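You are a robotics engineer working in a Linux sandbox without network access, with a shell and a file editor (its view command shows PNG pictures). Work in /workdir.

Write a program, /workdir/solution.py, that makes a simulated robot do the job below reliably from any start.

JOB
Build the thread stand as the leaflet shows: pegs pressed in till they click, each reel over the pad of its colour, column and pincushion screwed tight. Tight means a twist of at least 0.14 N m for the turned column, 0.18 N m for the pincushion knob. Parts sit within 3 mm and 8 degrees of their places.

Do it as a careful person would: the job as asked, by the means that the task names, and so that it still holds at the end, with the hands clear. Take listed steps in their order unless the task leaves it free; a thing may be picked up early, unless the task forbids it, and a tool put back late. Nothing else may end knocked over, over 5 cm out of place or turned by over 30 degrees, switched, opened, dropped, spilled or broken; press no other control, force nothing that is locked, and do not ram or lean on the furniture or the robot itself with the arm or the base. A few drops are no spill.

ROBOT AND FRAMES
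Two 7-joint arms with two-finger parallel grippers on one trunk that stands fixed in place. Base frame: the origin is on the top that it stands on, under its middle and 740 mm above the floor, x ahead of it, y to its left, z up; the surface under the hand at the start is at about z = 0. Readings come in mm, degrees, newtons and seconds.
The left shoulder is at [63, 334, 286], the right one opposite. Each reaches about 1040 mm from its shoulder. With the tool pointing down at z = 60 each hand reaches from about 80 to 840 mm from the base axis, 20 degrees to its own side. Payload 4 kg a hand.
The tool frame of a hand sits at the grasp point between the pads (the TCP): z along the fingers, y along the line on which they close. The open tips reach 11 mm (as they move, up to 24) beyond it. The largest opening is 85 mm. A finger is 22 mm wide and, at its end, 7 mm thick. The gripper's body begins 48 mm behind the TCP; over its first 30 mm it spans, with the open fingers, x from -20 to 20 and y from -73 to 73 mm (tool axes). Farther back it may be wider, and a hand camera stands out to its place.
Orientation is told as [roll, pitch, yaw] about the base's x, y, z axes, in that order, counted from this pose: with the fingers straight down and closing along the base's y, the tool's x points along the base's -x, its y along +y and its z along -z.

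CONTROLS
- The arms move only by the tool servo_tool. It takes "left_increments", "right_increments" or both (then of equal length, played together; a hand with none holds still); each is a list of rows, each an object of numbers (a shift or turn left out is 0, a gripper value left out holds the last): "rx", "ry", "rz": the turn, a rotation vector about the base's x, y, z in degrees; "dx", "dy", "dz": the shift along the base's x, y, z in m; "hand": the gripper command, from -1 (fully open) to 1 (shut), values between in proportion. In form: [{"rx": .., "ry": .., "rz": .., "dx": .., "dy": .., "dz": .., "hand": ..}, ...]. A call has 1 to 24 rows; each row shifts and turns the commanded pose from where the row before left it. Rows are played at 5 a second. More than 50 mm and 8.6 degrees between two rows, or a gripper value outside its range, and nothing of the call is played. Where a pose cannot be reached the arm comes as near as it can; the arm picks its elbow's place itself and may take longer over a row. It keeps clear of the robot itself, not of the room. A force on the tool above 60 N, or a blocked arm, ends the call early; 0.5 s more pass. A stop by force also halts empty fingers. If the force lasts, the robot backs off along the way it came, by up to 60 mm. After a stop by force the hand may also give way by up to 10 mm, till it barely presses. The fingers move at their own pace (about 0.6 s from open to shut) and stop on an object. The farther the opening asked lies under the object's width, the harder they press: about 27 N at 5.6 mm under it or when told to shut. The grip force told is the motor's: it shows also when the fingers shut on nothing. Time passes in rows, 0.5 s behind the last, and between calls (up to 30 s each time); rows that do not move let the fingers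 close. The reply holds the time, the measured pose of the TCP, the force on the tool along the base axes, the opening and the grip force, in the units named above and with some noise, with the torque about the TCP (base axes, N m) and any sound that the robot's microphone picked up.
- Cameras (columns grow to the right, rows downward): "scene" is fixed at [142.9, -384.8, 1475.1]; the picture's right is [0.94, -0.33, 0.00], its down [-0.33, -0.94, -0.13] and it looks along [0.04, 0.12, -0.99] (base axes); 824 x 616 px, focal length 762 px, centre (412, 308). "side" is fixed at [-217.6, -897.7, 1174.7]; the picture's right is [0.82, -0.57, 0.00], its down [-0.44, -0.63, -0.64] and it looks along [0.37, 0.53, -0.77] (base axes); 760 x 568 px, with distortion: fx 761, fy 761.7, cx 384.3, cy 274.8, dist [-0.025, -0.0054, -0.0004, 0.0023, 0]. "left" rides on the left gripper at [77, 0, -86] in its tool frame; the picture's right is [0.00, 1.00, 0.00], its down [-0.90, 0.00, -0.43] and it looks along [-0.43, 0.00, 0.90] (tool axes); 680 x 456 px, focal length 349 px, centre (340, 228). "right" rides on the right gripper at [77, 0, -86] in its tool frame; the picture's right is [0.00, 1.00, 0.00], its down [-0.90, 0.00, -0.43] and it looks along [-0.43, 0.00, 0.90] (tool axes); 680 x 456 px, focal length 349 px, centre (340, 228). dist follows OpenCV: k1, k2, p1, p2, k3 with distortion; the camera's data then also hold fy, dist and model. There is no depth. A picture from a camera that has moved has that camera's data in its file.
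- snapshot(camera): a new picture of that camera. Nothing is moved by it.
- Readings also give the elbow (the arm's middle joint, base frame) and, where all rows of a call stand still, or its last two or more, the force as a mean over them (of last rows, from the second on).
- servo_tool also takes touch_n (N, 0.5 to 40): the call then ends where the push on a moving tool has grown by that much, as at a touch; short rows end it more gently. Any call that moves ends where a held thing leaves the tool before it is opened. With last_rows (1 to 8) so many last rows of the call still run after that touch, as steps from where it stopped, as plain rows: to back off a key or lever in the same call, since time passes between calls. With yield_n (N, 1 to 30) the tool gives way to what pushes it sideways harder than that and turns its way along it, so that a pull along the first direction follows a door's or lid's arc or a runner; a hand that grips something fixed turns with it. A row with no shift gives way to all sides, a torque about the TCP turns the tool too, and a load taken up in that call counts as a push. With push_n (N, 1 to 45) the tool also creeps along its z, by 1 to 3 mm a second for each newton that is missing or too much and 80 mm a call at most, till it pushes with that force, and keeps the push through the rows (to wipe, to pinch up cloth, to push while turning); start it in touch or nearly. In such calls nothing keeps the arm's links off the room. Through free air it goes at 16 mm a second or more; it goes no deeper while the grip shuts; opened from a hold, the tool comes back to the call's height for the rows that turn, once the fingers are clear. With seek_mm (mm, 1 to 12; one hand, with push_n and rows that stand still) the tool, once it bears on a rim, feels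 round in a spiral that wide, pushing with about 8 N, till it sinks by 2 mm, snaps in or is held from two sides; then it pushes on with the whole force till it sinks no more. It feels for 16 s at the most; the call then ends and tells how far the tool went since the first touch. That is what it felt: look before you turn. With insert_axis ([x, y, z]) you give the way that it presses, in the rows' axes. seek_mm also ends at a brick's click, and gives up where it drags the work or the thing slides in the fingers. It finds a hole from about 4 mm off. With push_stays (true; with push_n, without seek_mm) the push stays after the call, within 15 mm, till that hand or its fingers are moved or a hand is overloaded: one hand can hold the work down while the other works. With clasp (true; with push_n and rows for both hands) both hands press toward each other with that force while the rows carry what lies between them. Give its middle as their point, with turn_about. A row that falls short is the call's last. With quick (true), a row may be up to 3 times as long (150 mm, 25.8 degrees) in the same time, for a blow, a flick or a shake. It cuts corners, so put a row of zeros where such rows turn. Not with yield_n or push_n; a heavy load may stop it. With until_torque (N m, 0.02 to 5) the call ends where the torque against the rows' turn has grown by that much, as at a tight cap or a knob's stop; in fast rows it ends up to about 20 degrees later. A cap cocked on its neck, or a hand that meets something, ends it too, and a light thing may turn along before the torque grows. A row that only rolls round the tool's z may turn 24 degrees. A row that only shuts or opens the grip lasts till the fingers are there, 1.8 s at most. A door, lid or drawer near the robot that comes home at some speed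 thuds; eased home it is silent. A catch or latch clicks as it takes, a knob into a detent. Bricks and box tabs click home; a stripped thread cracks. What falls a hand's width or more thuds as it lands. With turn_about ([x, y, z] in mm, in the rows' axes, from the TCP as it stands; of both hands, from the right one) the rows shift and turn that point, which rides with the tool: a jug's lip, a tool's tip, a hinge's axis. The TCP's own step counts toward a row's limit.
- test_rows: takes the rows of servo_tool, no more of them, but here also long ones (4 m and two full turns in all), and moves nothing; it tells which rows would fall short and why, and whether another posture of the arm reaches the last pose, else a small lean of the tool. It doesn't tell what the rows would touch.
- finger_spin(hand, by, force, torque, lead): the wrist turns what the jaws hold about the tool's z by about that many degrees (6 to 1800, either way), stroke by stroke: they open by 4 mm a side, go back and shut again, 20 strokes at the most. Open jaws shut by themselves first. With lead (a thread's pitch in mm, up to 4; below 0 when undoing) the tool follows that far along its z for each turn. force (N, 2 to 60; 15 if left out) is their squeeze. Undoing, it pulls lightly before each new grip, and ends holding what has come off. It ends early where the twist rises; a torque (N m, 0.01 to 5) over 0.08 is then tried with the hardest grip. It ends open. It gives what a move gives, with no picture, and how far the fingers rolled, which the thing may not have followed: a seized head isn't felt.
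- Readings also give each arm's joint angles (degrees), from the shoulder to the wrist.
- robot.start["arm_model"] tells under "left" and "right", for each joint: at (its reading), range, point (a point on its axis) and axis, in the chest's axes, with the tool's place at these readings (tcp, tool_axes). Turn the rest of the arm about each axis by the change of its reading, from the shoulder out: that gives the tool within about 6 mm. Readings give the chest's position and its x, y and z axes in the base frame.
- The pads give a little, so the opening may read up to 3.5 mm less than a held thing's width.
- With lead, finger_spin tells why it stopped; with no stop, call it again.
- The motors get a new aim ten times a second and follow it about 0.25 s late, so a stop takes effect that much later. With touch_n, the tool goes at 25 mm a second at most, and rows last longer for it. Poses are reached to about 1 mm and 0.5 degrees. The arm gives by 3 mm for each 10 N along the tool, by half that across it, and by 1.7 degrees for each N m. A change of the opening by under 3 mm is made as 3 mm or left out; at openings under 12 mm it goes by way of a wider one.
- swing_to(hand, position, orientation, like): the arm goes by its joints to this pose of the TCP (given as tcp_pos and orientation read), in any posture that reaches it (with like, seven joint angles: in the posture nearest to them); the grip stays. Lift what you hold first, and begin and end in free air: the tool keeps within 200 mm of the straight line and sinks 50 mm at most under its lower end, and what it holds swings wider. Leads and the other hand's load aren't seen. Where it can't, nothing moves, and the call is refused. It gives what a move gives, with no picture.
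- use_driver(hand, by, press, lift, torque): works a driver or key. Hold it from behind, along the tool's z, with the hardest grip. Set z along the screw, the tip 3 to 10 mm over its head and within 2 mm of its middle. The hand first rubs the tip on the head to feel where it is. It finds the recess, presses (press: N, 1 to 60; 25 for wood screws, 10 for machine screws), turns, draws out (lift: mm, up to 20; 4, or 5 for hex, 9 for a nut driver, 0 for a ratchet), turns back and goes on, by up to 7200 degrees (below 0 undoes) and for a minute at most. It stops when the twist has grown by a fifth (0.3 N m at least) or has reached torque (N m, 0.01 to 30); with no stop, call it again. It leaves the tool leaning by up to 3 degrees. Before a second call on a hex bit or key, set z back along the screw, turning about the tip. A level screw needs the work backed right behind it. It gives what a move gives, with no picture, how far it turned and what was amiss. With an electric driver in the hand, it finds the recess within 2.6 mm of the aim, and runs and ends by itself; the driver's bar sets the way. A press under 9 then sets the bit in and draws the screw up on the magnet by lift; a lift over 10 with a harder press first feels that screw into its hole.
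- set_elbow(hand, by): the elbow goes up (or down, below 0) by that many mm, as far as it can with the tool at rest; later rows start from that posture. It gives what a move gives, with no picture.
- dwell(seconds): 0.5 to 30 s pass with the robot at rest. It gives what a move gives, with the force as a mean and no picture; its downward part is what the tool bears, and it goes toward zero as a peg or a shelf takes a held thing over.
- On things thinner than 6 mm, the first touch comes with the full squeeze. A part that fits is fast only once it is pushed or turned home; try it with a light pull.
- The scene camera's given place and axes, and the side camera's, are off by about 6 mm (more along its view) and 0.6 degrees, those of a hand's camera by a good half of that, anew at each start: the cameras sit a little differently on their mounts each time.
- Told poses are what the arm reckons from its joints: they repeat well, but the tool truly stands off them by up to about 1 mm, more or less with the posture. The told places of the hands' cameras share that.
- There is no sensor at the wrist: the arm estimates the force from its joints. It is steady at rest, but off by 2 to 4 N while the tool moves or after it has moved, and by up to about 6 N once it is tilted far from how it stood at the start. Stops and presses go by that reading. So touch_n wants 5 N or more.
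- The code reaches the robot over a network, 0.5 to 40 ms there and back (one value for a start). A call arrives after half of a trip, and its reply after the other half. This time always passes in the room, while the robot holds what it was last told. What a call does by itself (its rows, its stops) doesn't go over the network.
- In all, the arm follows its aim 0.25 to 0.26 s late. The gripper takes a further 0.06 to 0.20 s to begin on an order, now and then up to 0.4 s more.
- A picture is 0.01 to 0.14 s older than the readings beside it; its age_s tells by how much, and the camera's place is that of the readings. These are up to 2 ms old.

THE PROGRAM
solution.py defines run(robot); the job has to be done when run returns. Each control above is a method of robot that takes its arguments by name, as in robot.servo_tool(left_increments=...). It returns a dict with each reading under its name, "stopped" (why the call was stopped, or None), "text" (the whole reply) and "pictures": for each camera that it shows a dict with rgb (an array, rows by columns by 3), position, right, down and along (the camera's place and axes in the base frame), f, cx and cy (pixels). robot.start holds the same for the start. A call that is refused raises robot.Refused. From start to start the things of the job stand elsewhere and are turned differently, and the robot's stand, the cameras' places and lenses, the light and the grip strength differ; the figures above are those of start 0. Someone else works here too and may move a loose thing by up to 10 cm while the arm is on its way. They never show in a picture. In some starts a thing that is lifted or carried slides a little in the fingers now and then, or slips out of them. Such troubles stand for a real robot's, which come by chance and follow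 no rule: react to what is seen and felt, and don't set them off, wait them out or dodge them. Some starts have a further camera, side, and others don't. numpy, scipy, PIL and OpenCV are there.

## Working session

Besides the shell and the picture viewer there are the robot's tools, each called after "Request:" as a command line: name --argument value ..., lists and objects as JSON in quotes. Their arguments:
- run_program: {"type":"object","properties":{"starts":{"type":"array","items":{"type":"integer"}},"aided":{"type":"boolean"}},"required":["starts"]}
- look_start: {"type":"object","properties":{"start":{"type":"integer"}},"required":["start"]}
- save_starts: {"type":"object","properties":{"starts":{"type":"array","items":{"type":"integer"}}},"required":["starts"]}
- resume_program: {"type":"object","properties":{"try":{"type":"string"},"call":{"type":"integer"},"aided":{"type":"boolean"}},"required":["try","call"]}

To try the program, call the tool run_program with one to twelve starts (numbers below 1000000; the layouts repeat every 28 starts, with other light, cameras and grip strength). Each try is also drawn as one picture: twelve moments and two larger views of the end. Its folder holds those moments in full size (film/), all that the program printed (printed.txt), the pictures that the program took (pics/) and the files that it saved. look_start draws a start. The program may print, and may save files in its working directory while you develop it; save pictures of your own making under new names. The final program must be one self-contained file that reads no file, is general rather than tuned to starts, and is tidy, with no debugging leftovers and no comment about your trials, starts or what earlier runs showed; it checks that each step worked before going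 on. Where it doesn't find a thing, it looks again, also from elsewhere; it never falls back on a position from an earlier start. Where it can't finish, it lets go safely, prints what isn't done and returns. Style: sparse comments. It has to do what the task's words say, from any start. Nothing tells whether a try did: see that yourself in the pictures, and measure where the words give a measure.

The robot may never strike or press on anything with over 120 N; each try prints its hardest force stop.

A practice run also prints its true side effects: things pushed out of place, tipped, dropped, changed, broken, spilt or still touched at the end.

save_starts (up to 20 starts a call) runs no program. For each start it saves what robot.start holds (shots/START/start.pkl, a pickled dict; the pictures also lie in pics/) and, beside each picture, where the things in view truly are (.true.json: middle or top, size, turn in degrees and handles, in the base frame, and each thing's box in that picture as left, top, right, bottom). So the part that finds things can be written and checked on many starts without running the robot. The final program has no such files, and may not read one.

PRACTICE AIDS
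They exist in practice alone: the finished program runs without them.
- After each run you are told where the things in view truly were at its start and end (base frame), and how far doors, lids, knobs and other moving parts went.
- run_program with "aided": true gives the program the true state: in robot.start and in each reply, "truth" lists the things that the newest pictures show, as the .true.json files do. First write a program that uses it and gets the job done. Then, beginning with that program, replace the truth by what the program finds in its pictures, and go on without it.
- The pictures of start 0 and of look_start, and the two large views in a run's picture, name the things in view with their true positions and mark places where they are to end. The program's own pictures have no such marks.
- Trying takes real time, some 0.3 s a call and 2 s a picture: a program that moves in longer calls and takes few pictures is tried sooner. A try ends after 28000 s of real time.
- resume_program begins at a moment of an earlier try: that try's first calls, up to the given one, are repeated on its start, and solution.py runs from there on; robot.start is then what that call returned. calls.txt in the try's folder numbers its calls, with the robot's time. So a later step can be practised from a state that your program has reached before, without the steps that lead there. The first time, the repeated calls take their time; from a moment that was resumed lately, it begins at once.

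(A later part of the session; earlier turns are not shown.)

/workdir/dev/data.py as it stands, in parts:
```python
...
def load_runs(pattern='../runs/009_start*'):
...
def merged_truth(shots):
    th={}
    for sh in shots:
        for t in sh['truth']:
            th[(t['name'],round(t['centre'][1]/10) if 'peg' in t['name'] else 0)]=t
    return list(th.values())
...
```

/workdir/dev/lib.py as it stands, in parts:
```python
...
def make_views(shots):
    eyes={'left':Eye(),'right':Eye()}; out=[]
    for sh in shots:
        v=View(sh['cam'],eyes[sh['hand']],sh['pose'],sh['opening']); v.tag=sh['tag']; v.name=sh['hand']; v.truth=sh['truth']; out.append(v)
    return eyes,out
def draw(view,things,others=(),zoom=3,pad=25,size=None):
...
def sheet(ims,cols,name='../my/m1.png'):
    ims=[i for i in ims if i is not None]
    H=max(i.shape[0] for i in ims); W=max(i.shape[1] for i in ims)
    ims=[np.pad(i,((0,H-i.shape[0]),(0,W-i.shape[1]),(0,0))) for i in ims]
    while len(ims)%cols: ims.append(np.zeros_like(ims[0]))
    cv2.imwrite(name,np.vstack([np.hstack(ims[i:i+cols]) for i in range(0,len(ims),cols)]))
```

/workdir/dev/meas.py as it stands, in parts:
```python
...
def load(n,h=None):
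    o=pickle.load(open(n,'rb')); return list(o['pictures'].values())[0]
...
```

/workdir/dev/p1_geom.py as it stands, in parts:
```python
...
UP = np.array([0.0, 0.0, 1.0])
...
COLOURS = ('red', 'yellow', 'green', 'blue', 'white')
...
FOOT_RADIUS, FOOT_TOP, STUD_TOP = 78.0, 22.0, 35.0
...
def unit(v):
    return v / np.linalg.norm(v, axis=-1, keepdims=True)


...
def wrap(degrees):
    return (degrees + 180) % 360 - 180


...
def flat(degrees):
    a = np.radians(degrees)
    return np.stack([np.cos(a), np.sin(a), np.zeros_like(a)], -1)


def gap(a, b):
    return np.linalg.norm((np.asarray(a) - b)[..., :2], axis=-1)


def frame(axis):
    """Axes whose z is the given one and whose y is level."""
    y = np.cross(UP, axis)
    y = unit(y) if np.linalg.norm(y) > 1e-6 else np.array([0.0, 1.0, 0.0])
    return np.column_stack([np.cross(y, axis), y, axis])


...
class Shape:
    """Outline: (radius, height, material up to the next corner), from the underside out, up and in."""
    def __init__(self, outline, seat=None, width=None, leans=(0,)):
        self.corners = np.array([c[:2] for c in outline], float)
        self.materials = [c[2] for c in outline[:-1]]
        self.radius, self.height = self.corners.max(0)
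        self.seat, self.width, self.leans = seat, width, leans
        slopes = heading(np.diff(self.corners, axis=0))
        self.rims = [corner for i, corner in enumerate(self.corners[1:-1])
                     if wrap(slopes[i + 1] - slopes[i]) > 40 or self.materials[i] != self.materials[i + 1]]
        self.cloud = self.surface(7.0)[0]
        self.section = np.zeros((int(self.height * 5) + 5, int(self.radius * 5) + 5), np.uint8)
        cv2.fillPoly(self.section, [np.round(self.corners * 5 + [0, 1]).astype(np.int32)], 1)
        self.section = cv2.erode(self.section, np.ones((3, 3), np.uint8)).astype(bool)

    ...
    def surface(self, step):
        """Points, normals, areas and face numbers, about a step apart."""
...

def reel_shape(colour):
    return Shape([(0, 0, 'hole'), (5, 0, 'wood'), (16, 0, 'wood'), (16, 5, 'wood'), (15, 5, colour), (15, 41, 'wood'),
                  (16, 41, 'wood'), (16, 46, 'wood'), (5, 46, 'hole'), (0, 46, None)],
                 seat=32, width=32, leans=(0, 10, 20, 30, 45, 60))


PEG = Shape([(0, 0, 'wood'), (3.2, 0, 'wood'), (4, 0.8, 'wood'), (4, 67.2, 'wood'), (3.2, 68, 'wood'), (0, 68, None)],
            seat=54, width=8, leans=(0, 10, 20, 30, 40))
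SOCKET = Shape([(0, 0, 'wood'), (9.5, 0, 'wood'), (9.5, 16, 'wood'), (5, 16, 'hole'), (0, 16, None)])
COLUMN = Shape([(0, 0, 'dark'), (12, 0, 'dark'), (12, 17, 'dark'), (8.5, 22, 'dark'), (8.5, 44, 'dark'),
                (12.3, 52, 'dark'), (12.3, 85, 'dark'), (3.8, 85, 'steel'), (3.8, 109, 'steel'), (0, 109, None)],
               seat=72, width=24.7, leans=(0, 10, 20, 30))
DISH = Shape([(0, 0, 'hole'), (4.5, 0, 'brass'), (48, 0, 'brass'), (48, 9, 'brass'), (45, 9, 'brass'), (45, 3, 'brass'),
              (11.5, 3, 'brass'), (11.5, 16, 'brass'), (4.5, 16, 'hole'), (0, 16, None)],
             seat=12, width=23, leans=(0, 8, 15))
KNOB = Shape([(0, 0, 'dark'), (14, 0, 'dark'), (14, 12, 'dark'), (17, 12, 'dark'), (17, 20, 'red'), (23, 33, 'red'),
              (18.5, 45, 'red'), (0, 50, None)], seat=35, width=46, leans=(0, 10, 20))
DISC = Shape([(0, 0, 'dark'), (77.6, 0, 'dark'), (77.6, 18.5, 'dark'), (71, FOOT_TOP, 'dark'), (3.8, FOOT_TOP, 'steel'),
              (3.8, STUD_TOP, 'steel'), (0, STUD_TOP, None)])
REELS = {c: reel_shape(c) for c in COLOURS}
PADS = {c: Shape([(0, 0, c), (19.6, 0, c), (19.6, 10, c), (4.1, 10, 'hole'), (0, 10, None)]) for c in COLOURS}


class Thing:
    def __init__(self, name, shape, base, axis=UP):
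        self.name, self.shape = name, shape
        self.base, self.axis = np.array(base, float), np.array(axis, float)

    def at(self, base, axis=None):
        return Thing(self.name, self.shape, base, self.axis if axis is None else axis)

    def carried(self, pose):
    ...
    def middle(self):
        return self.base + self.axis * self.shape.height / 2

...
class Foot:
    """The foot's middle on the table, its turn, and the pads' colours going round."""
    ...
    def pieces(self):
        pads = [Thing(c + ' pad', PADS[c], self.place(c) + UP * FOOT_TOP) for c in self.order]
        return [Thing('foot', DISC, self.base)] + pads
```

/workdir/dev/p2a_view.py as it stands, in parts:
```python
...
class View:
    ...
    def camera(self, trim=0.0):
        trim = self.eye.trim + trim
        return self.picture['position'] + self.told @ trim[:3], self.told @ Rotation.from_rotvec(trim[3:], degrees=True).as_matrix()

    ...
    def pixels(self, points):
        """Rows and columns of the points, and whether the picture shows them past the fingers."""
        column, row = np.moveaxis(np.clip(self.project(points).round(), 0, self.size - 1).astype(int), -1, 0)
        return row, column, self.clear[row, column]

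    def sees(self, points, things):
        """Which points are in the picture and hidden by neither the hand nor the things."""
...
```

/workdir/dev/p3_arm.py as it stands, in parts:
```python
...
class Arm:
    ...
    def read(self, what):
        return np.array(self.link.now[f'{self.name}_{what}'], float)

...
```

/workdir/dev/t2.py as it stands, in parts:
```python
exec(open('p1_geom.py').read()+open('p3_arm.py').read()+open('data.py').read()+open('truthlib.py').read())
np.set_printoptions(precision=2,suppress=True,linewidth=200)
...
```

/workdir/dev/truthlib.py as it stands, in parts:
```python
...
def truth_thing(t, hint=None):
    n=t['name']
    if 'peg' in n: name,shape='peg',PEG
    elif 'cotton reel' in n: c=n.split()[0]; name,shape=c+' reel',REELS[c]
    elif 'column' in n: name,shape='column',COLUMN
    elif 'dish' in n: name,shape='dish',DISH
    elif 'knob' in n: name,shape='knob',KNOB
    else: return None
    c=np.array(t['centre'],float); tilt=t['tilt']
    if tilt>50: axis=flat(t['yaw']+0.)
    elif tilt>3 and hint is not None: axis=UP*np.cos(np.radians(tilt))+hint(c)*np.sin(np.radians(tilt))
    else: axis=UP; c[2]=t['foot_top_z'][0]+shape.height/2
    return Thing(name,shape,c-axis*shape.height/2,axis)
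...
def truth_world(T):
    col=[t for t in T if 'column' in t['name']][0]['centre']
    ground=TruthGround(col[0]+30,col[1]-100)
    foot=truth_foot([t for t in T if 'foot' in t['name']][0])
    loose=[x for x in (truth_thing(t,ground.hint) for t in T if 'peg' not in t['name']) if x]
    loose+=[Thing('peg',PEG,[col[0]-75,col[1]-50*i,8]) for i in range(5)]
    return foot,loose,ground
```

View /workdir/my/m1.png

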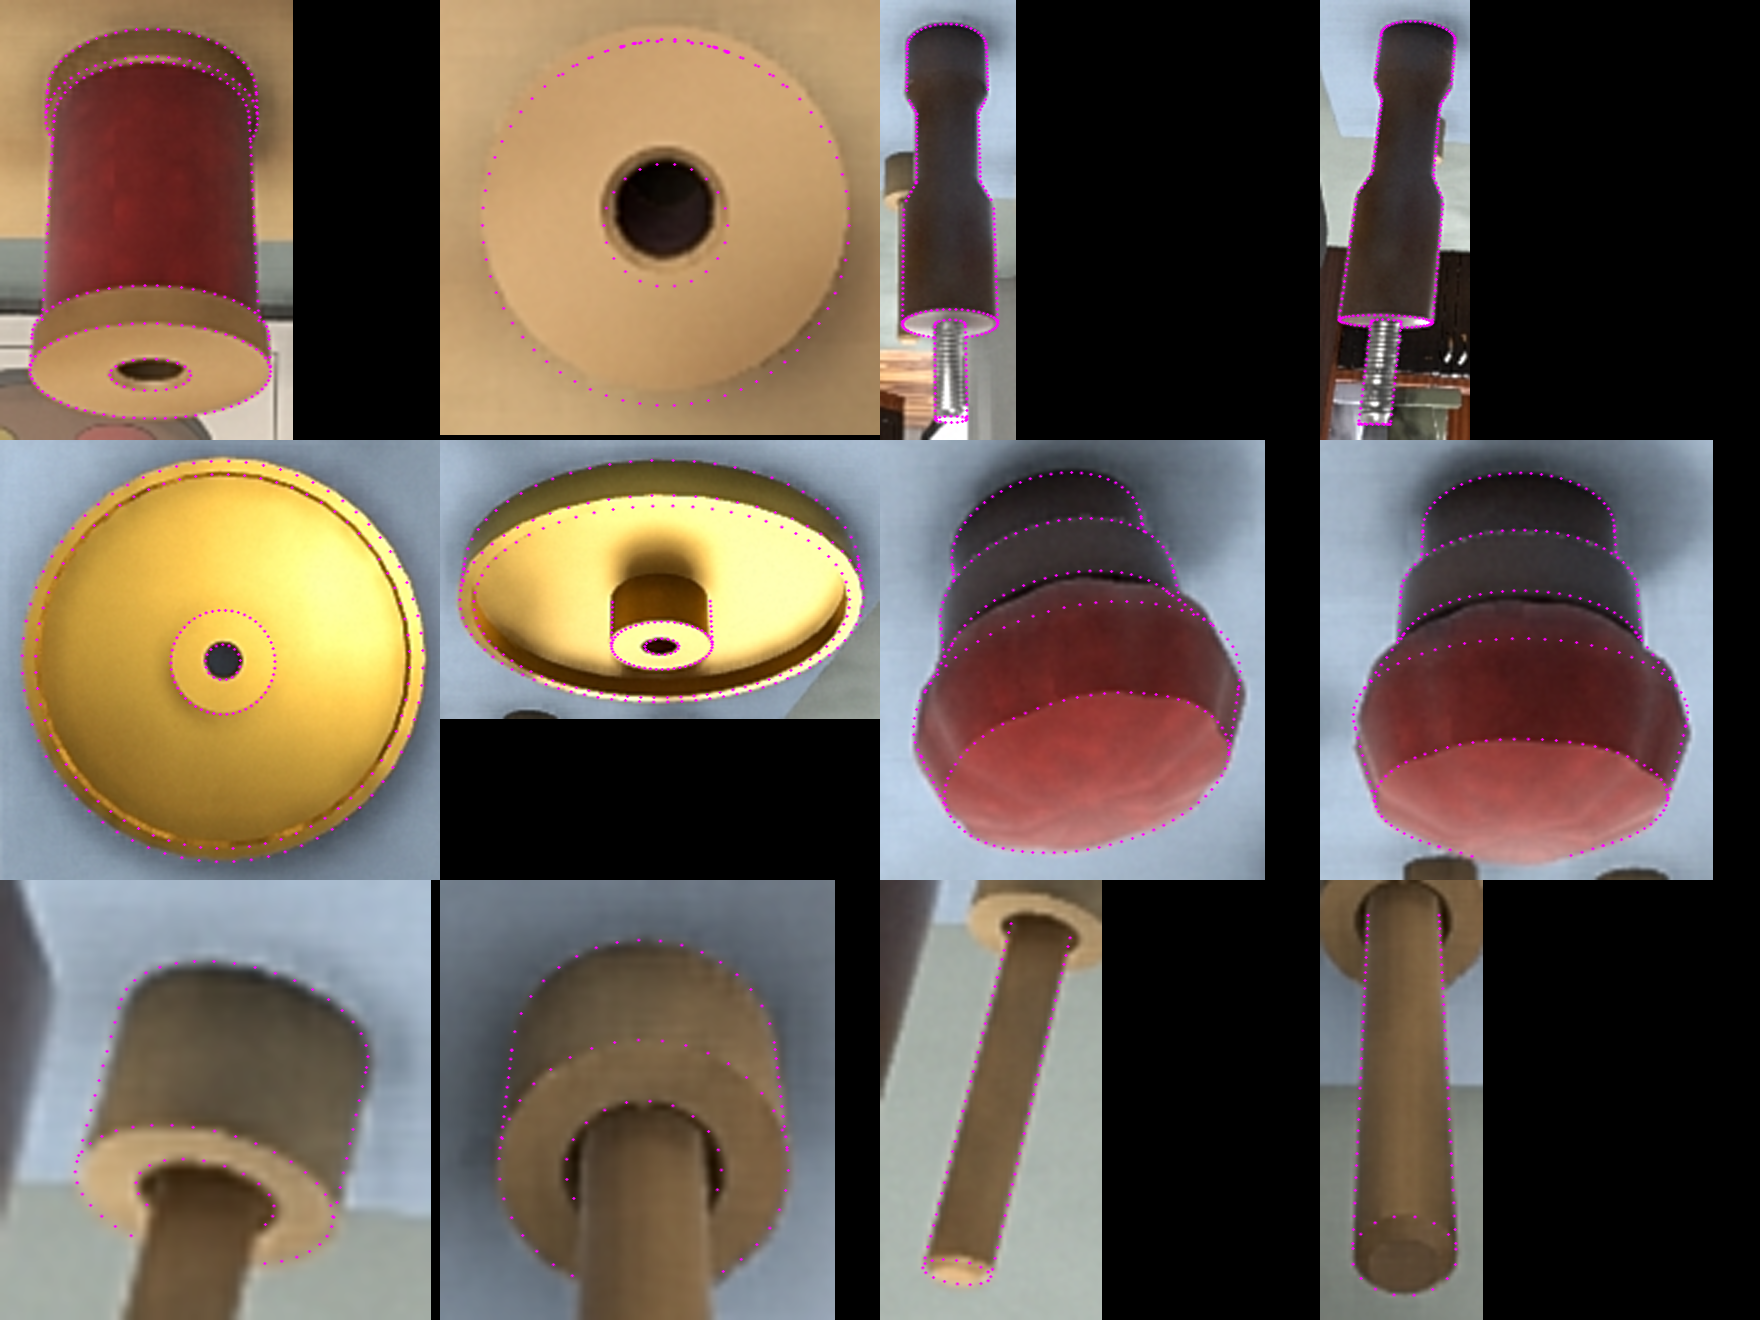

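```bash
cd /workdir/dev; python3 - <<'E'
s=open('p1_geom.py').read()
old=s[s.index("def reel_shape"):s.index("class Thing:")]
new='''def reel_shape(colour):
    return Shape([(0, 0.8, 'hole'), (4.3, 0.8, 'wood'), (16, 0, 'wood'), (16, 5, 'wood'), (14.8, 5, colour), (14.8, 41, 'wood'),
                  (16, 41, 'wood'), (16, 46, 'wood'), (4.3, 45.2, 'hole'), (0, 45.2, None)],
                 seat=32, width=32, leans=(0, 10, 20, 30, 45, 60))


PEG = Shape([(0, 0, 'wood'), (2.8, 0, 'wood'), (4, 1.2, 'wood'), (4, 66.8, 'wood'), (2.8, 68, 'wood'), (0, 68, None)],
            seat=54, width=8, leans=(0, 10, 20, 30, 40))
SOCKET = Shape([(0, 0, 'wood'), (9.5, 0, 'wood'), (9.5, 16, 'wood'), (5.1, 16, 'hole'), (0, 16, None)])
COLUMN = Shape([(0, 0, 'walnut'), (11.8, 0, 'walnut'), (11.8, 16, 'walnut'), (8.8, 22, 'walnut'), (8.8, 45, 'walnut'),
                (12.2, 52, 'walnut'), (12.2, 85, 'walnut'), (3.9, 85, 'steel'), (3.9, 109, 'steel'), (0, 109, None)],
               seat=72, width=24.7, leans=(0, 10, 20, 30))
DISH = Shape([(0, 0, 'hole'), (4.1, 0, 'brass'), (48, 0, 'brass'), (48, 9, 'brass'), (45, 9, 'brass'), (45, 3, 'brass'),
              (12, 3, 'brass'), (12, 16, 'brass'), (4.1, 16, 'hole'), (0, 16, None)],
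             seat=12, width=24, leans=(0, 8, 15))
KNOB = Shape([(0, 0, 'walnut'), (14.7, 0, 'walnut'), (14.7, 12, 'walnut'), (17.6, 12, 'walnut'), (17.6, 21.5, 'red'),
              (23.2, 33, 'red'), (19.8, 45, 'red'), (9.5, 49.5, 'red'), (0, 50, None)], seat=35, width=46, leans=(0, 10, 20))
DISC = Shape([(0, 0, 'walnut'), (77.6, 0, 'walnut'), (77.6, 18.5, 'walnut'), (71, FOOT_TOP, 'walnut'), (3.9, FOOT_TOP, 'steel'),
              (3.9, STUD_TOP, 'steel'), (0, STUD_TOP, None)])
REELS = {c: reel_shape(c) for c in COLOURS}
PADS = {c: Shape([(0, 0, c), (19.6, 0, c), (19.6, 10, c + ' pad'), (4.1, 9.2, 'hole'), (0, 9.2, None)]) for c in COLOURS}


'''
s=s.replace(old,new).replace("if wrap(slopes[i + 1] - slopes[i]) > 40","if wrap(slopes[i + 1] - slopes[i]) > 38")
open('p1_geom.py','w').write(s)
E
cat > t6.py <<'E'
exec(open('lib.py').read())
R=load_runs(); S={}; worlds={}
for s,shots in R.items():
    eyes,views=make_views(shots); T=merged_truth(shots); foot,loose,g=truth_world(T)
    rb=[t for t in T if 'reel board' in t['name']]
    if rb: g.b[1]=tuple(rb[0]['centre'][:2])
    for h in eyes:
        vs=[v for v in views if v.name==h and v.tag[0]=='F']; f=foot; tr=np.zeros(6)
        for sl in (7,2):
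            x,sd,sup=fit(lambda x:Foot(f.base+x[:3],f.turn+x[3],f.order).pieces(),[5,5,.1,3,3,3,7,.35,.35,.35],vs,slack=sl,trimmed=True)
            eyes[h].trim+=x[-6:]; f=Foot(f.base+x[:3],f.turn+x[3],f.order)
        print(s,h[0],f.base-foot.base,eyes[h].trim,'%.2f'%sup)
    foot=f; out=[]
    for t in loose:
        A=frame(t.axis); lying=t.tilt>3
        def b(x): 
            ax=unit(t.axis+A[:,:2]@np.radians(x[3:])); return [t.at(t.middle+x[:3]-ax*t.shape.height/2,ax)]
        x,sd,sup=fit(b,[2,2,1,8 if lying else .1,8 if lying else .1],views,[o for o in loose if o is not t],slack=1.5)
        out.append(b(x)[0]); 
        if np.linalg.norm(x[:3])>1.6 or sup<.5: print('     ',t.name,'%.0f'%t.tilt,x,'%.2f'%sup)
    loose=out; things=loose+foot.pieces()+[Thing('socket',SOCKET,t.base) for t in loose if t.shape is PEG]
    worlds[s]=dict(trim={h:e.trim for h,e in eyes.items()},foot=(foot.base,foot.turn),loose=[(t.name,t.base,t.axis) for t in loose])
    grid=np.mgrid[0:g.far:9,g.right+10:g.left-10:9,0:1].reshape(3,-1).T.astype(float)
    grid=grid[(gap(grid,[60,330,0])>130)&(gap(grid,[60,-330,0])>130)&(grid[:,0]>110)]
    d=[np.max(abs(grid[:,:2]-b)-[130,135],1) for b in g.b]
    G={'table':grid[(d[0]>8)&(d[1]>8)],'tray':grid[d[0]<-6]+UP*8,'board':grid[d[1]<-6]+UP*8}
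    lf=[t for t in T if 'leaflet' in t['name']]
    if lf:
        lf=lf[0]; c=np.array(lf['centre']); ex=flat(lf['yaw']+0.); ey=np.cross(UP,ex)
        G['paper']=np.array([c+ex*a+(ey*193+UP*265)*b for a in np.linspace(-200,200,25) for b in np.linspace(-.47,.2,15)])
    for h in eyes:
        rows={}
        for v in views:
            if v.name!=h: continue
            im=cv2.GaussianBlur(v.rgb,(0,0),.7); F=np.log(im+4); F=np.dstack([F[...,0]-F[...,1],F[...,2]-F[...,1],np.log(im.mean(2)+4)])
            def take(P):
                r,c,ok=v.pixels(P); ok&=v.sees(P,things); return F[r[ok],c[ok]]
            tab=take(G['table'])
            if len(tab)<30: continue
            ref=np.median(tab,0)
            for k,P in G.items(): rows.setdefault(k,[]).append(take(P)-ref)
            for t in things:
                P,N,A,I=t.shape.surface(2.5); ax=frame(t.axis); P=t.base+P@ax.T; N=N@ax.T
                ok=(unit(v.camera()[0]-P)*N).sum(1)>.25
                for m in set(t.shape.materials):
                    sel=ok&np.array([t.shape.materials[i]==m for i in I])
                    if sel.any(): rows.setdefault(f"{t.name.split()[-1]}:{m}",[]).append(take(P[sel])-ref)
        for k,a in rows.items():
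            a=np.concatenate(a); S.setdefault(k,[]).append(a[np.random.permutation(len(a))[:400]])
pickle.dump(S,open('colours.pkl','wb')); pickle.dump(worlds,open('worlds.pkl','wb'))
for k in sorted(S):
    a=np.concatenate(S[k]); print('%-16s'%k,len(a),np.percentile(a,[10,50,90],axis=0).T.ravel(),' between',np.std([np.median(b,0) for b in S[k] if len(b)>20],0))
E
time python3 t6.py
```

```text
56 l [-0.34 -0.34 -0.02] [ 3.82 -0.34  1.46  0.55  0.12 -0.84] 0.92
56 r [ 0.   -0.11  0.  ] [-0.23 -1.61  1.34  0.29  0.22 -0.23] 0.94
      yellow reel 0 [ 0.72 -2.51  0.6  -0.01 -0.01] 0.74
      white reel 0 [ 0.17 -2.1   0.07 -0.    0.02] 0.72
      dish 7 [ 0.55 -1.21 -1.3  -0.06 -0.16] 0.90
      knob 0 [ 0.5  -1.08 -1.32 -0.   -0.01] 0.76
      peg 0 [ 0.14 -1.1  -1.18  0.01  0.01] 0.59
      peg 0 [ 0.44 -1.37 -1.07  0.01  0.01] 0.77
57 l [1.46 0.39 0.  ] [-0.41 -1.92  4.44  0.22  0.01 -0.21] 0.93
57 r [ 0.9  -0.79 -0.  ] [2.87 2.13 2.33 0.19 0.16 0.64] 0.92
      red reel 15 [ 1.63  1.97 -1.52 -0.06  0.81] 0.86
      yellow reel 0 [ 1.28  1.1  -2.08  0.   -0.02] 0.80
      green reel 0 [ 1.3   0.88 -1.97 -0.01 -0.06] 0.67
      blue reel 0 [ 1.36  0.81 -1.95  0.   -0.02] 0.78
      white reel 0 [ 0.6   1.33 -2.67 -0.01 -0.01] 0.87
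      dish 9 [1.7  0.05 0.4  0.45 0.72] 0.65
      column 0 [ 1.72  0.23 -0.61 -0.12  0.04] 0.58
      knob 0 [ 2.37  0.01 -0.91 -0.01  0.01] 0.65
      peg 0 [ 2.28  0.27 -0.67 -0.02  0.03] 0.53
      peg 0 [ 3.02  0.9   0.22 -0.02  0.01] 0.53
      peg 0 [ 2.79  0.91  0.11 -0.02  0.01] 0.63
      peg 0 [ 2.39  1.19  0.49 -0.02 -0.02] 0.57
      peg 0 [ 2.08  1.51  0.4   0.01 -0.  ] 0.59
58 l [ 0.5   0.13 -0.  ] [ -2.63   1.88 -11.12   0.28   0.29  -0.18] 0.91
58 r [ 0.5  -1.11 -0.  ] [ 0.15 -0.72 -8.28  0.13  0.04  0.24] 0.95
      blue reel 90 [-1.32 -0.48 -0.08  1.56  2.83] 0.25
      dish 0 [-1.34 -0.93 -0.07 -0.03 -0.07] 0.66
      knob 0 [ 0.58 -1.49 -1.21  0.   -0.  ] 0.63
      white reel 90 [-0.97 -1.22  0.21  1.59  3.71] 0.33
59 l [ 0.51 -0.35 -0.  ] [-1.53 -0.87 -3.21  0.46 -0.01  0.05] 0.93
59 r [-0.33 -1.01  0.  ] [-0.47 -2.46  8.94 -0.    0.2   0.37] 0.94
      yellow reel 0 [ 2.05  1.59 -0.46 -0.02 -0.02] 0.88
      blue reel 90 [-0.05 -0.53 -0.17  0.57 -0.2 ] 0.30
      white reel 0 [ 1.04  1.53 -0.32 -0.01 -0.02] 0.84
      knob 0 [-0.74 -0.58 -1.45  0.01 -0.  ] 0.80
      peg 0 [-1.12 -0.12 -1.22  0.02  0.01] 0.71
      peg 0 [-1.13 -0.37 -1.08  0.01 -0.  ] 0.72
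60 l [-0.47 -1.08 -0.  ] [ 3.44 -1.65 -7.94 -0.36 -0.16 -0.11] 0.93
60 r [-0.09  0.36 -0.  ] [3.62 1.44 3.09 0.14 0.04 0.3 ] 0.95
      yellow reel 0 [-0.83 -1.3  -0.6   0.01 -0.02] 0.80
      white reel 0 [-0.64 -1.43 -0.44  0.    0.01] 0.89
62 l [-1.2   0.18  0.  ] [ 3.65 -2.26 -1.82  0.29 -0.35  0.22] 0.95
62 r [-0.85  1.67  0.  ] [-0.59 -1.8   7.78  0.48  0.21 -0.24] 0.94
      green reel 90 [-1.1  -1.25 -0.76  0.32 -0.94] 0.43
63 l [ 1.18  0.72 -0.  ] [ 1.44 -0.37 -2.3   0.12 -0.12  0.09] 0.93
63 r [ 1.19 -0.47  0.  ] [ 1.19 -2.87 -0.2  -0.01  0.1   0.42] 0.94
      red reel 0 [ 1.38  0.91 -0.59 -0.02 -0.02] 0.65
      yellow reel 0 [ 1.87  1.66 -0.75 -0.   -0.04] 0.78
      green reel 0 [ 1.46  1.44 -0.63 -0.02 -0.03] 0.65
      blue reel 0 [ 0.87  0.68 -1.16  0.02 -0.05] 0.83
      white reel 90 [-0.12 -0.53 -0.04  4.64 -1.61] 0.33
65 l [ 0.94 -0.65 -0.  ] [ 0.25  0.64 -0.48  0.41 -0.   -0.38] 0.97
65 r [-0.66 -1.19  0.  ] [ 1.39 -1.05  3.38  0.02  0.04  0.37] 0.91
      red reel 0 [ 1.53 -0.51 -1.75  0.01  0.  ] 0.78
      yellow reel 0 [ 0.85  0.   -2.61  0.02 -0.01] 0.87
      green reel 0 [ 2.03 -0.21 -1.81 -0.01 -0.02] 0.73
      white reel 0 [ 1.31 -0.02 -2.26  0.01  0.  ] 0.85
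      knob 0 [-1.42 -0.75  0.01  0.    0.  ] 0.63
66 l [ 0.13 -0.17  0.  ] [ 0.65  0.29  1.44  0.39 -0.13 -0.05] 0.93
66 r [ 0.41 -1.01  0.  ] [ 0.91 -4.06 -5.99 -0.11  0.21 -0.12] 0.93
      red reel 0 [ 0.09  0.58 -1.71  0.01 -0.02] 0.81
      yellow reel 90 [-0.7   2.38 -0.89 -1.29  1.88] 0.32
      blue reel 0 [-0.48 -0.   -2.22  0.02 -0.01] 0.89
      white reel 0 [-0.15  0.22 -2.2   0.   -0.01] 0.88
      dish 0 [ 0.64 -0.7  -1.45  0.03  0.02] 0.68
      peg 0 [ 0.41 -1.18 -1.16 -0.    0.03] 0.64
      peg 0 [ 0.69 -1.04 -1.82 -0.    0.03] 0.65
      peg 0 [ 0.68 -1.13 -1.32 -0.01  0.03] 0.69
67 l [ 0.1  -0.18  0.  ] [-3.19 -2.75 11.97 -0.09 -0.46  0.09] 0.92
67 r [-1.38 -0.45  0.  ] [-2.46 -0.24  5.53  0.22  0.22  0.45] 0.92
board            7943 [ 0.22  0.24  0.27 -0.32 -0.29 -0.26 -0.06  0.1   0.23]  between [0.01 0.01 0.04]
column:steel     2957 [ 0.03  0.07  0.1   0.01  0.03  0.08 -0.44 -0.09  0.31]  between [0.01 0.01 0.09]
column:walnut    7945 [ 0.01  0.16  0.32 -0.11  0.07  0.14 -1.1  -0.82 -0.35]  between [0.02 0.01 0.06]
dish:brass       5200 [ 0.12  0.31  0.37 -1.03 -0.85 -0.29 -0.65 -0.37  0.33]  between [0.01 0.03 0.12]
dish:hole        702 [ 0.28  0.39  0.58 -1.53 -1.13 -0.64 -1.82 -1.14 -0.48]  between [0.05 0.07 0.27]
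foot:steel       3432 [ 0.06  0.08  0.16 -0.02  0.02  0.05 -0.41 -0.04  0.41]  between [0.01 0.01 0.07]
foot:walnut      8000 [ 0.14  0.29  0.39 -0.19 -0.09 -0.01 -1.07 -0.61 -0.26]  between [0.01 0.01 0.04]
knob:red         6233 [ 0.34  0.8   1.02 -0.04  0.    0.08 -0.93 -0.55 -0.26]  between [0.07 0.01 0.12]
knob:walnut      5505 [ 0.    0.13  0.25  0.04  0.1   0.15 -1.34 -1.02 -0.65]  between [0.03 0.02 0.07]
pad:blue         5121 [-0.34 -0.12  0.19  0.29  0.58  0.73 -1.6  -1.11 -0.52]  between [0.08 0.04 0.13]
pad:blue pad     8000 [-0.3  -0.22 -0.08  0.41  0.55  0.61 -0.55 -0.28 -0.07]  between [0.04 0.04 0.1 ]
pad:green        5295 [-0.54 -0.31  0.1  -0.84 -0.57 -0.3  -1.81 -1.31 -0.68]  between [0.05 0.08 0.17]
pad:green pad    8000 [-0.47 -0.38 -0.23 -0.5  -0.4  -0.28 -0.75 -0.38 -0.19]  between [0.04 0.04 0.14]
pad:hole         7305 [-0.42  0.13  1.15 -1.23 -0.06  0.63 -2.28 -1.3  -0.37]  between [0.03 0.02 0.16]
pad:red          5326 [ 0.72  1.17  1.59 -0.33 -0.15 -0.01 -1.69 -1.23 -0.53]  between [0.11 0.04 0.18]
pad:red pad      8000 [ 0.73  0.93  1.1  -0.03  0.    0.02 -0.66 -0.29 -0.11]  between [0.05 0.01 0.15]
pad:white        5169 [ 0.09  0.13  0.22 -0.09 -0.04  0.   -0.84 -0.44  0.17]  between [0.02 0.02 0.13]
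pad:white pad    8000 [ 0.07  0.08  0.09 -0.02 -0.    0.01  0.16  0.39  0.56]  between [0.01 0.01 0.09]
pad:yellow       5439 [ 0.26  0.32  0.39 -1.88 -1.23 -0.62 -1.27 -0.83 -0.21]  between [0.02 0.17 0.17]
pad:yellow pad   8000 [ 0.23  0.25  0.27 -1.2  -0.96 -0.66 -0.17  0.06  0.24]  between [0.01 0.09 0.07]
paper            3868 [ 0.08  0.1   0.36 -0.32 -0.02  0.01 -0.8   0.19  0.47]  between [0.01 0.01 0.13]
peg:wood         6621 [ 0.13  0.25  0.31 -0.37 -0.26 -0.07 -0.67 -0.36  0.07]  between [0.02 0.02 0.05]
reel:blue        7035 [-0.25 -0.06  0.17  0.02  0.36  0.55 -1.22 -0.88 -0.38]  between [0.07 0.07 0.22]
reel:green       5169 [-0.3  -0.1   0.14 -0.48 -0.32 -0.18 -1.17 -0.84 -0.42]  between [0.06 0.06 0.12]
reel:hole        3763 [ 0.03  0.38  0.66 -0.77 -0.45 -0.02 -2.41 -1.32 -0.46]  between [0.12 0.13 0.27]
reel:red         5254 [ 0.46  0.61  0.98 -0.26 -0.1  -0.02 -1.07 -0.77 -0.41]  between [0.08 0.03 0.12]
reel:white       5720 [ 0.08  0.14  0.21 -0.18 -0.08 -0.01 -0.56 -0.26  0.11]  between [0.04 0.04 0.19]
reel:wood        7594 [ 0.04  0.27  0.33 -0.41 -0.32 -0.01 -0.83 -0.09  0.16]  between [0.06 0.08 0.17]
reel:yellow      5986 [ 0.21  0.27  0.33 -1.05 -0.68 -0.37 -0.9  -0.61 -0.21]  between [0.03 0.08 0.17]
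socket:hole      2416 [ 0.25  0.29  0.34 -0.46 -0.34 -0.26 -0.86 -0.56 -0.19]  between [0.02 0.04 0.15]
socket:wood      7311 [ 0.05  0.2   0.26 -0.27 -0.2   0.05 -0.84 -0.45 -0.01]  between [0.02 0.03 0.06]
table            8000 [-0.01 -0.    0.01 -0.01 -0.    0.01 -0.18 -0.    0.14]  between [0.   0.   0.01]
tray             7885 [-0.06 -0.05 -0.04  0.14  0.15  0.16 -0.01  0.2   0.32]  between [0.   0.   0.06]
real	0m53.293s
user	0m53.172s
sys	0m0.372s
```

```bash
cd /workdir/dev; cat >> lib.py <<'E'
def calibrated(s,shots):
    W=pickle.load(open('worlds.pkl','rb'))[s]
    eyes,views=make_views(shots)
    for h in eyes: eyes[h].trim=W['trim'][h].copy()
    return eyes,views
E
cat > t7.py <<'E'
exec(open('lib.py').read())
R=load_runs(); ims=[]
for s in (58,59,62,63,66):
    eyes,views=calibrated(s,R[s]); T=merged_truth(R[s]); foot,loose,g=truth_world(T)
    print([t for t in T if t['tilt']>50])
    for t in loose:
        if t.tilt>50:
            ims+=[draw(v,[t],size=230,pad=12) for v in views if v.name=='left' and v.sees(t.middle[None],[])[0]][:3]
sheet(ims,6)
E
python3 t7.py
```

```text
[{'name': 'blue cotton reel', 'centre': [157.0, 174.0, 15.0], 'size': [32.0, 32.0, 46.0], 'yaw': 78.0, 'tilt': 90, 'foot_top_z': [-4.0, 35.0]}, {'name': 'white cotton reel', 'centre': [164.0, 298.0, 15.0], 'size': [32.0, 32.0, 46.0], 'yaw': -95.0, 'tilt': 90, 'foot_top_z': [-4.0, 35.0]}]
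[{'name': 'blue cotton reel', 'centre': [162.0, 356.0, 16.0], 'size': [32.0, 32.0, 46.0], 'yaw': 95.0, 'tilt': 90, 'foot_top_z': [-6.0, 38.0]}]
[{'name': 'green cotton reel', 'centre': [236.0, 327.0, 15.0], 'size': [32.0, 32.0, 46.0], 'yaw': -178.0, 'tilt': 90, 'foot_top_z': [-7.0, 38.0]}]
[{'name': 'white cotton reel', 'centre': [198.0, 320.0, 15.0], 'size': [32.0, 32.0, 46.0], 'yaw': 4.0, 'tilt': 90, 'foot_top_z': [-7.0, 38.0]}]
[{'name': 'yellow cotton reel', 'centre': [51.0, 611.0, 15.0], 'size': [32.0, 32.0, 46.0], 'yaw': -97.0, 'tilt': 90, 'foot_top_z': [-4.0, 35.0]}]
```

View /workdir/my/m1.png

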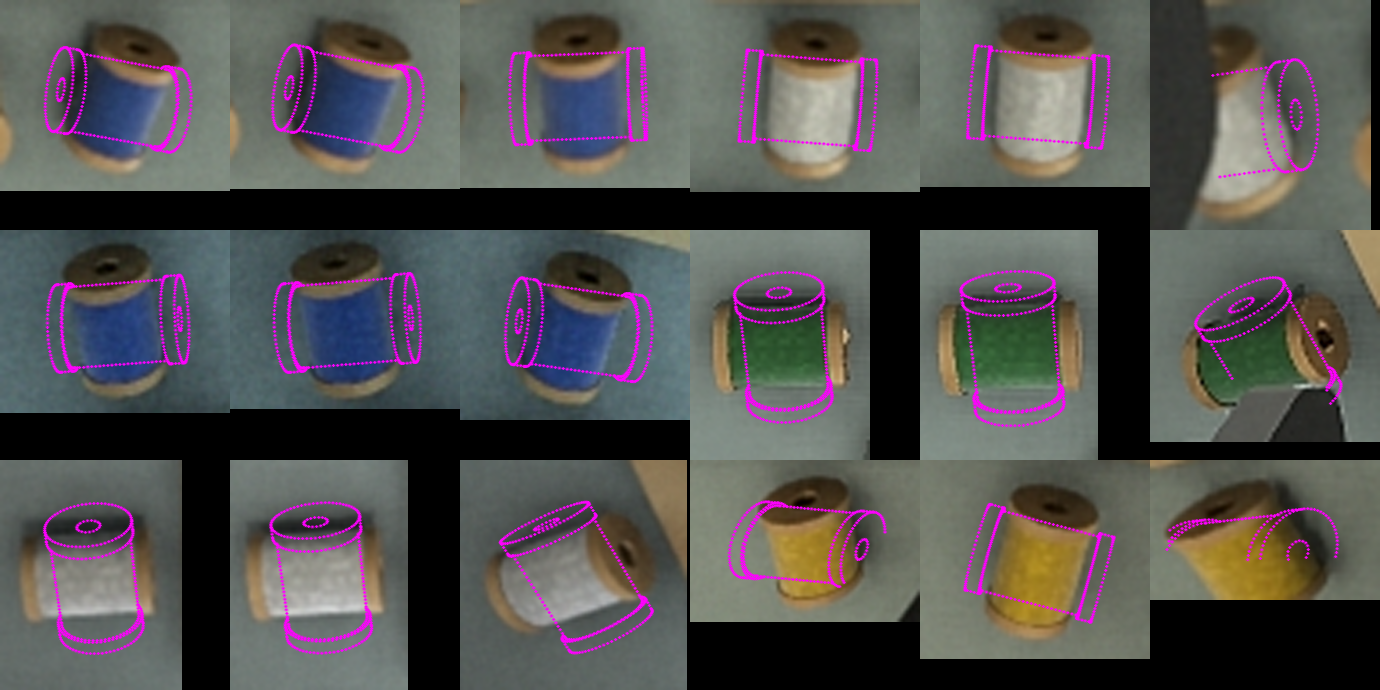

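```bash
cd /workdir/dev; sed -i "s/axis=flat(t\['yaw'\]+0.)/axis=flat(t['yaw']+90.)/" truthlib.py; sed -i "s/^exec(open('p1_geom.py').*/exec(open('lib.py').read())/" t_plan.py; (python3 t6.py > t6.out &) ; python3 t_plan.py 2 3 5 6 7 8 10 13 14 16 17 18 21 22 27 | sed 's/peg:[lr]-*[0-9]* //g'; sleep 20; tail -32 t6.out | grep -E "reel|dish"
```

```text
2 red:r0 yellow:r0 green:r0 blue*:r-30 white*:r-45 column:l0 dish:r-8 knob:l0 4s
3 red:l-10 yellow:l-20 green:r0 blue reel*:NONE[('l', 60), ('r', 90)] white:l-30 column:r0 dish:l0 knob:l0 4s
5 red:r0 yellow:r0 green:l0 blue:r0 white*:r-45 column:l10 dish:r-8 knob:r0 4s
6 red:r0 yellow:r0 green*:r-60 blue:r-10 white:r0 column:l0 dish:r-15 knob:l0 4s
7 red:r0 yellow:r0 green:r-10 blue:r-20 white reel*:NONE[('r', -90), ('r', -60), ('r', 60), ('r', 90)] column:l0 dish:r-15 knob:l0 4s
8 red:r0 yellow:r0 green:l0 blue*:r-45 white:r0 column:l10 dish:r0 knob:r0 4s
10 red:l-20 yellow reel*:NONE[('l', -90), ('l', -60), ('l', 60), ('l', 90)] green:l-20 blue:l-20 white:l-20 column:r0 dish:r-8 knob:r0 4s
13 red:l0 yellow:r-10 green:l0 blue*:r-45 white:r0 column:l10 dish:r-8 knob:r0 4s
14 red:l0 yellow reel*:NONE[('r', -90), ('r', 90)] green:r0 blue:l0 white:r-20 column:l10 dish:r-8 knob:r0 4s
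16 red reel*:NONE[('l', -90), ('l', 90)] yellow:l-20 green:l-20 blue:r-20 white:l-30 column:r0 dish:l-8 knob:r0 4s
17 red:r0 yellow reel*:NONE[('r', -60)] green:l-10 blue:r0 white:r0 column:l0 dish:r-8 knob:l0 4s
18 red:r0 yellow:r0 green reel*:NONE[('r', -60)] blue:r-20 white:l-45 column:l0 dish:l0 knob:l0 4s
21 red:l0 yellow:r-10 green*:r-60 blue:l0 white*:r-45 column:l10 dish:r0 knob:r0 4s
22 red:l0 yellow:r0 green:l-10 blue*:r-45 white:r0 column:l10 dish:r0 knob:r0 4s
27 red:r0 yellow:r-20 green reel*:NONE[('r', -60), ('r', 60)] blue:r0 white:r0 column:l0 dish:r-8 knob:l0 4s
dish:brass       5200 [ 0.11  0.31  0.37 -1.04 -0.85 -0.3  -0.66 -0.37  0.35]  between [0.01 0.02 0.13]
dish:hole        702 [ 0.28  0.39  0.58 -1.53 -1.13 -0.64 -1.82 -1.14 -0.48]  between [0.05 0.07 0.27]
reel:blue        7066 [-0.25 -0.07  0.16  0.08  0.37  0.55 -1.21 -0.89 -0.42]  between [0.06 0.07 0.2 ]
reel:green       5169 [-0.3  -0.11  0.13 -0.48 -0.32 -0.19 -1.17 -0.84 -0.44]  between [0.06 0.06 0.11]
reel:hole        3763 [ 0.27  0.39  0.66 -0.77 -0.48 -0.24 -2.43 -1.4  -0.51]  between [0.05 0.07 0.28]
reel:red         5254 [ 0.46  0.61  0.97 -0.26 -0.1  -0.02 -1.06 -0.77 -0.41]  between [0.08 0.03 0.12]
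reel:white       5725 [ 0.08  0.14  0.2  -0.17 -0.08 -0.01 -0.56 -0.26  0.14]  between [0.04 0.04 0.21]
reel:wood        7543 [ 0.18  0.28  0.34 -0.41 -0.32 -0.14 -0.85 -0.07  0.17]  between [0.02 0.03 0.17]
reel:yellow      5984 [ 0.21  0.27  0.33 -1.06 -0.7  -0.39 -0.9  -0.62 -0.21]  between [0.03 0.07 0.17]
```

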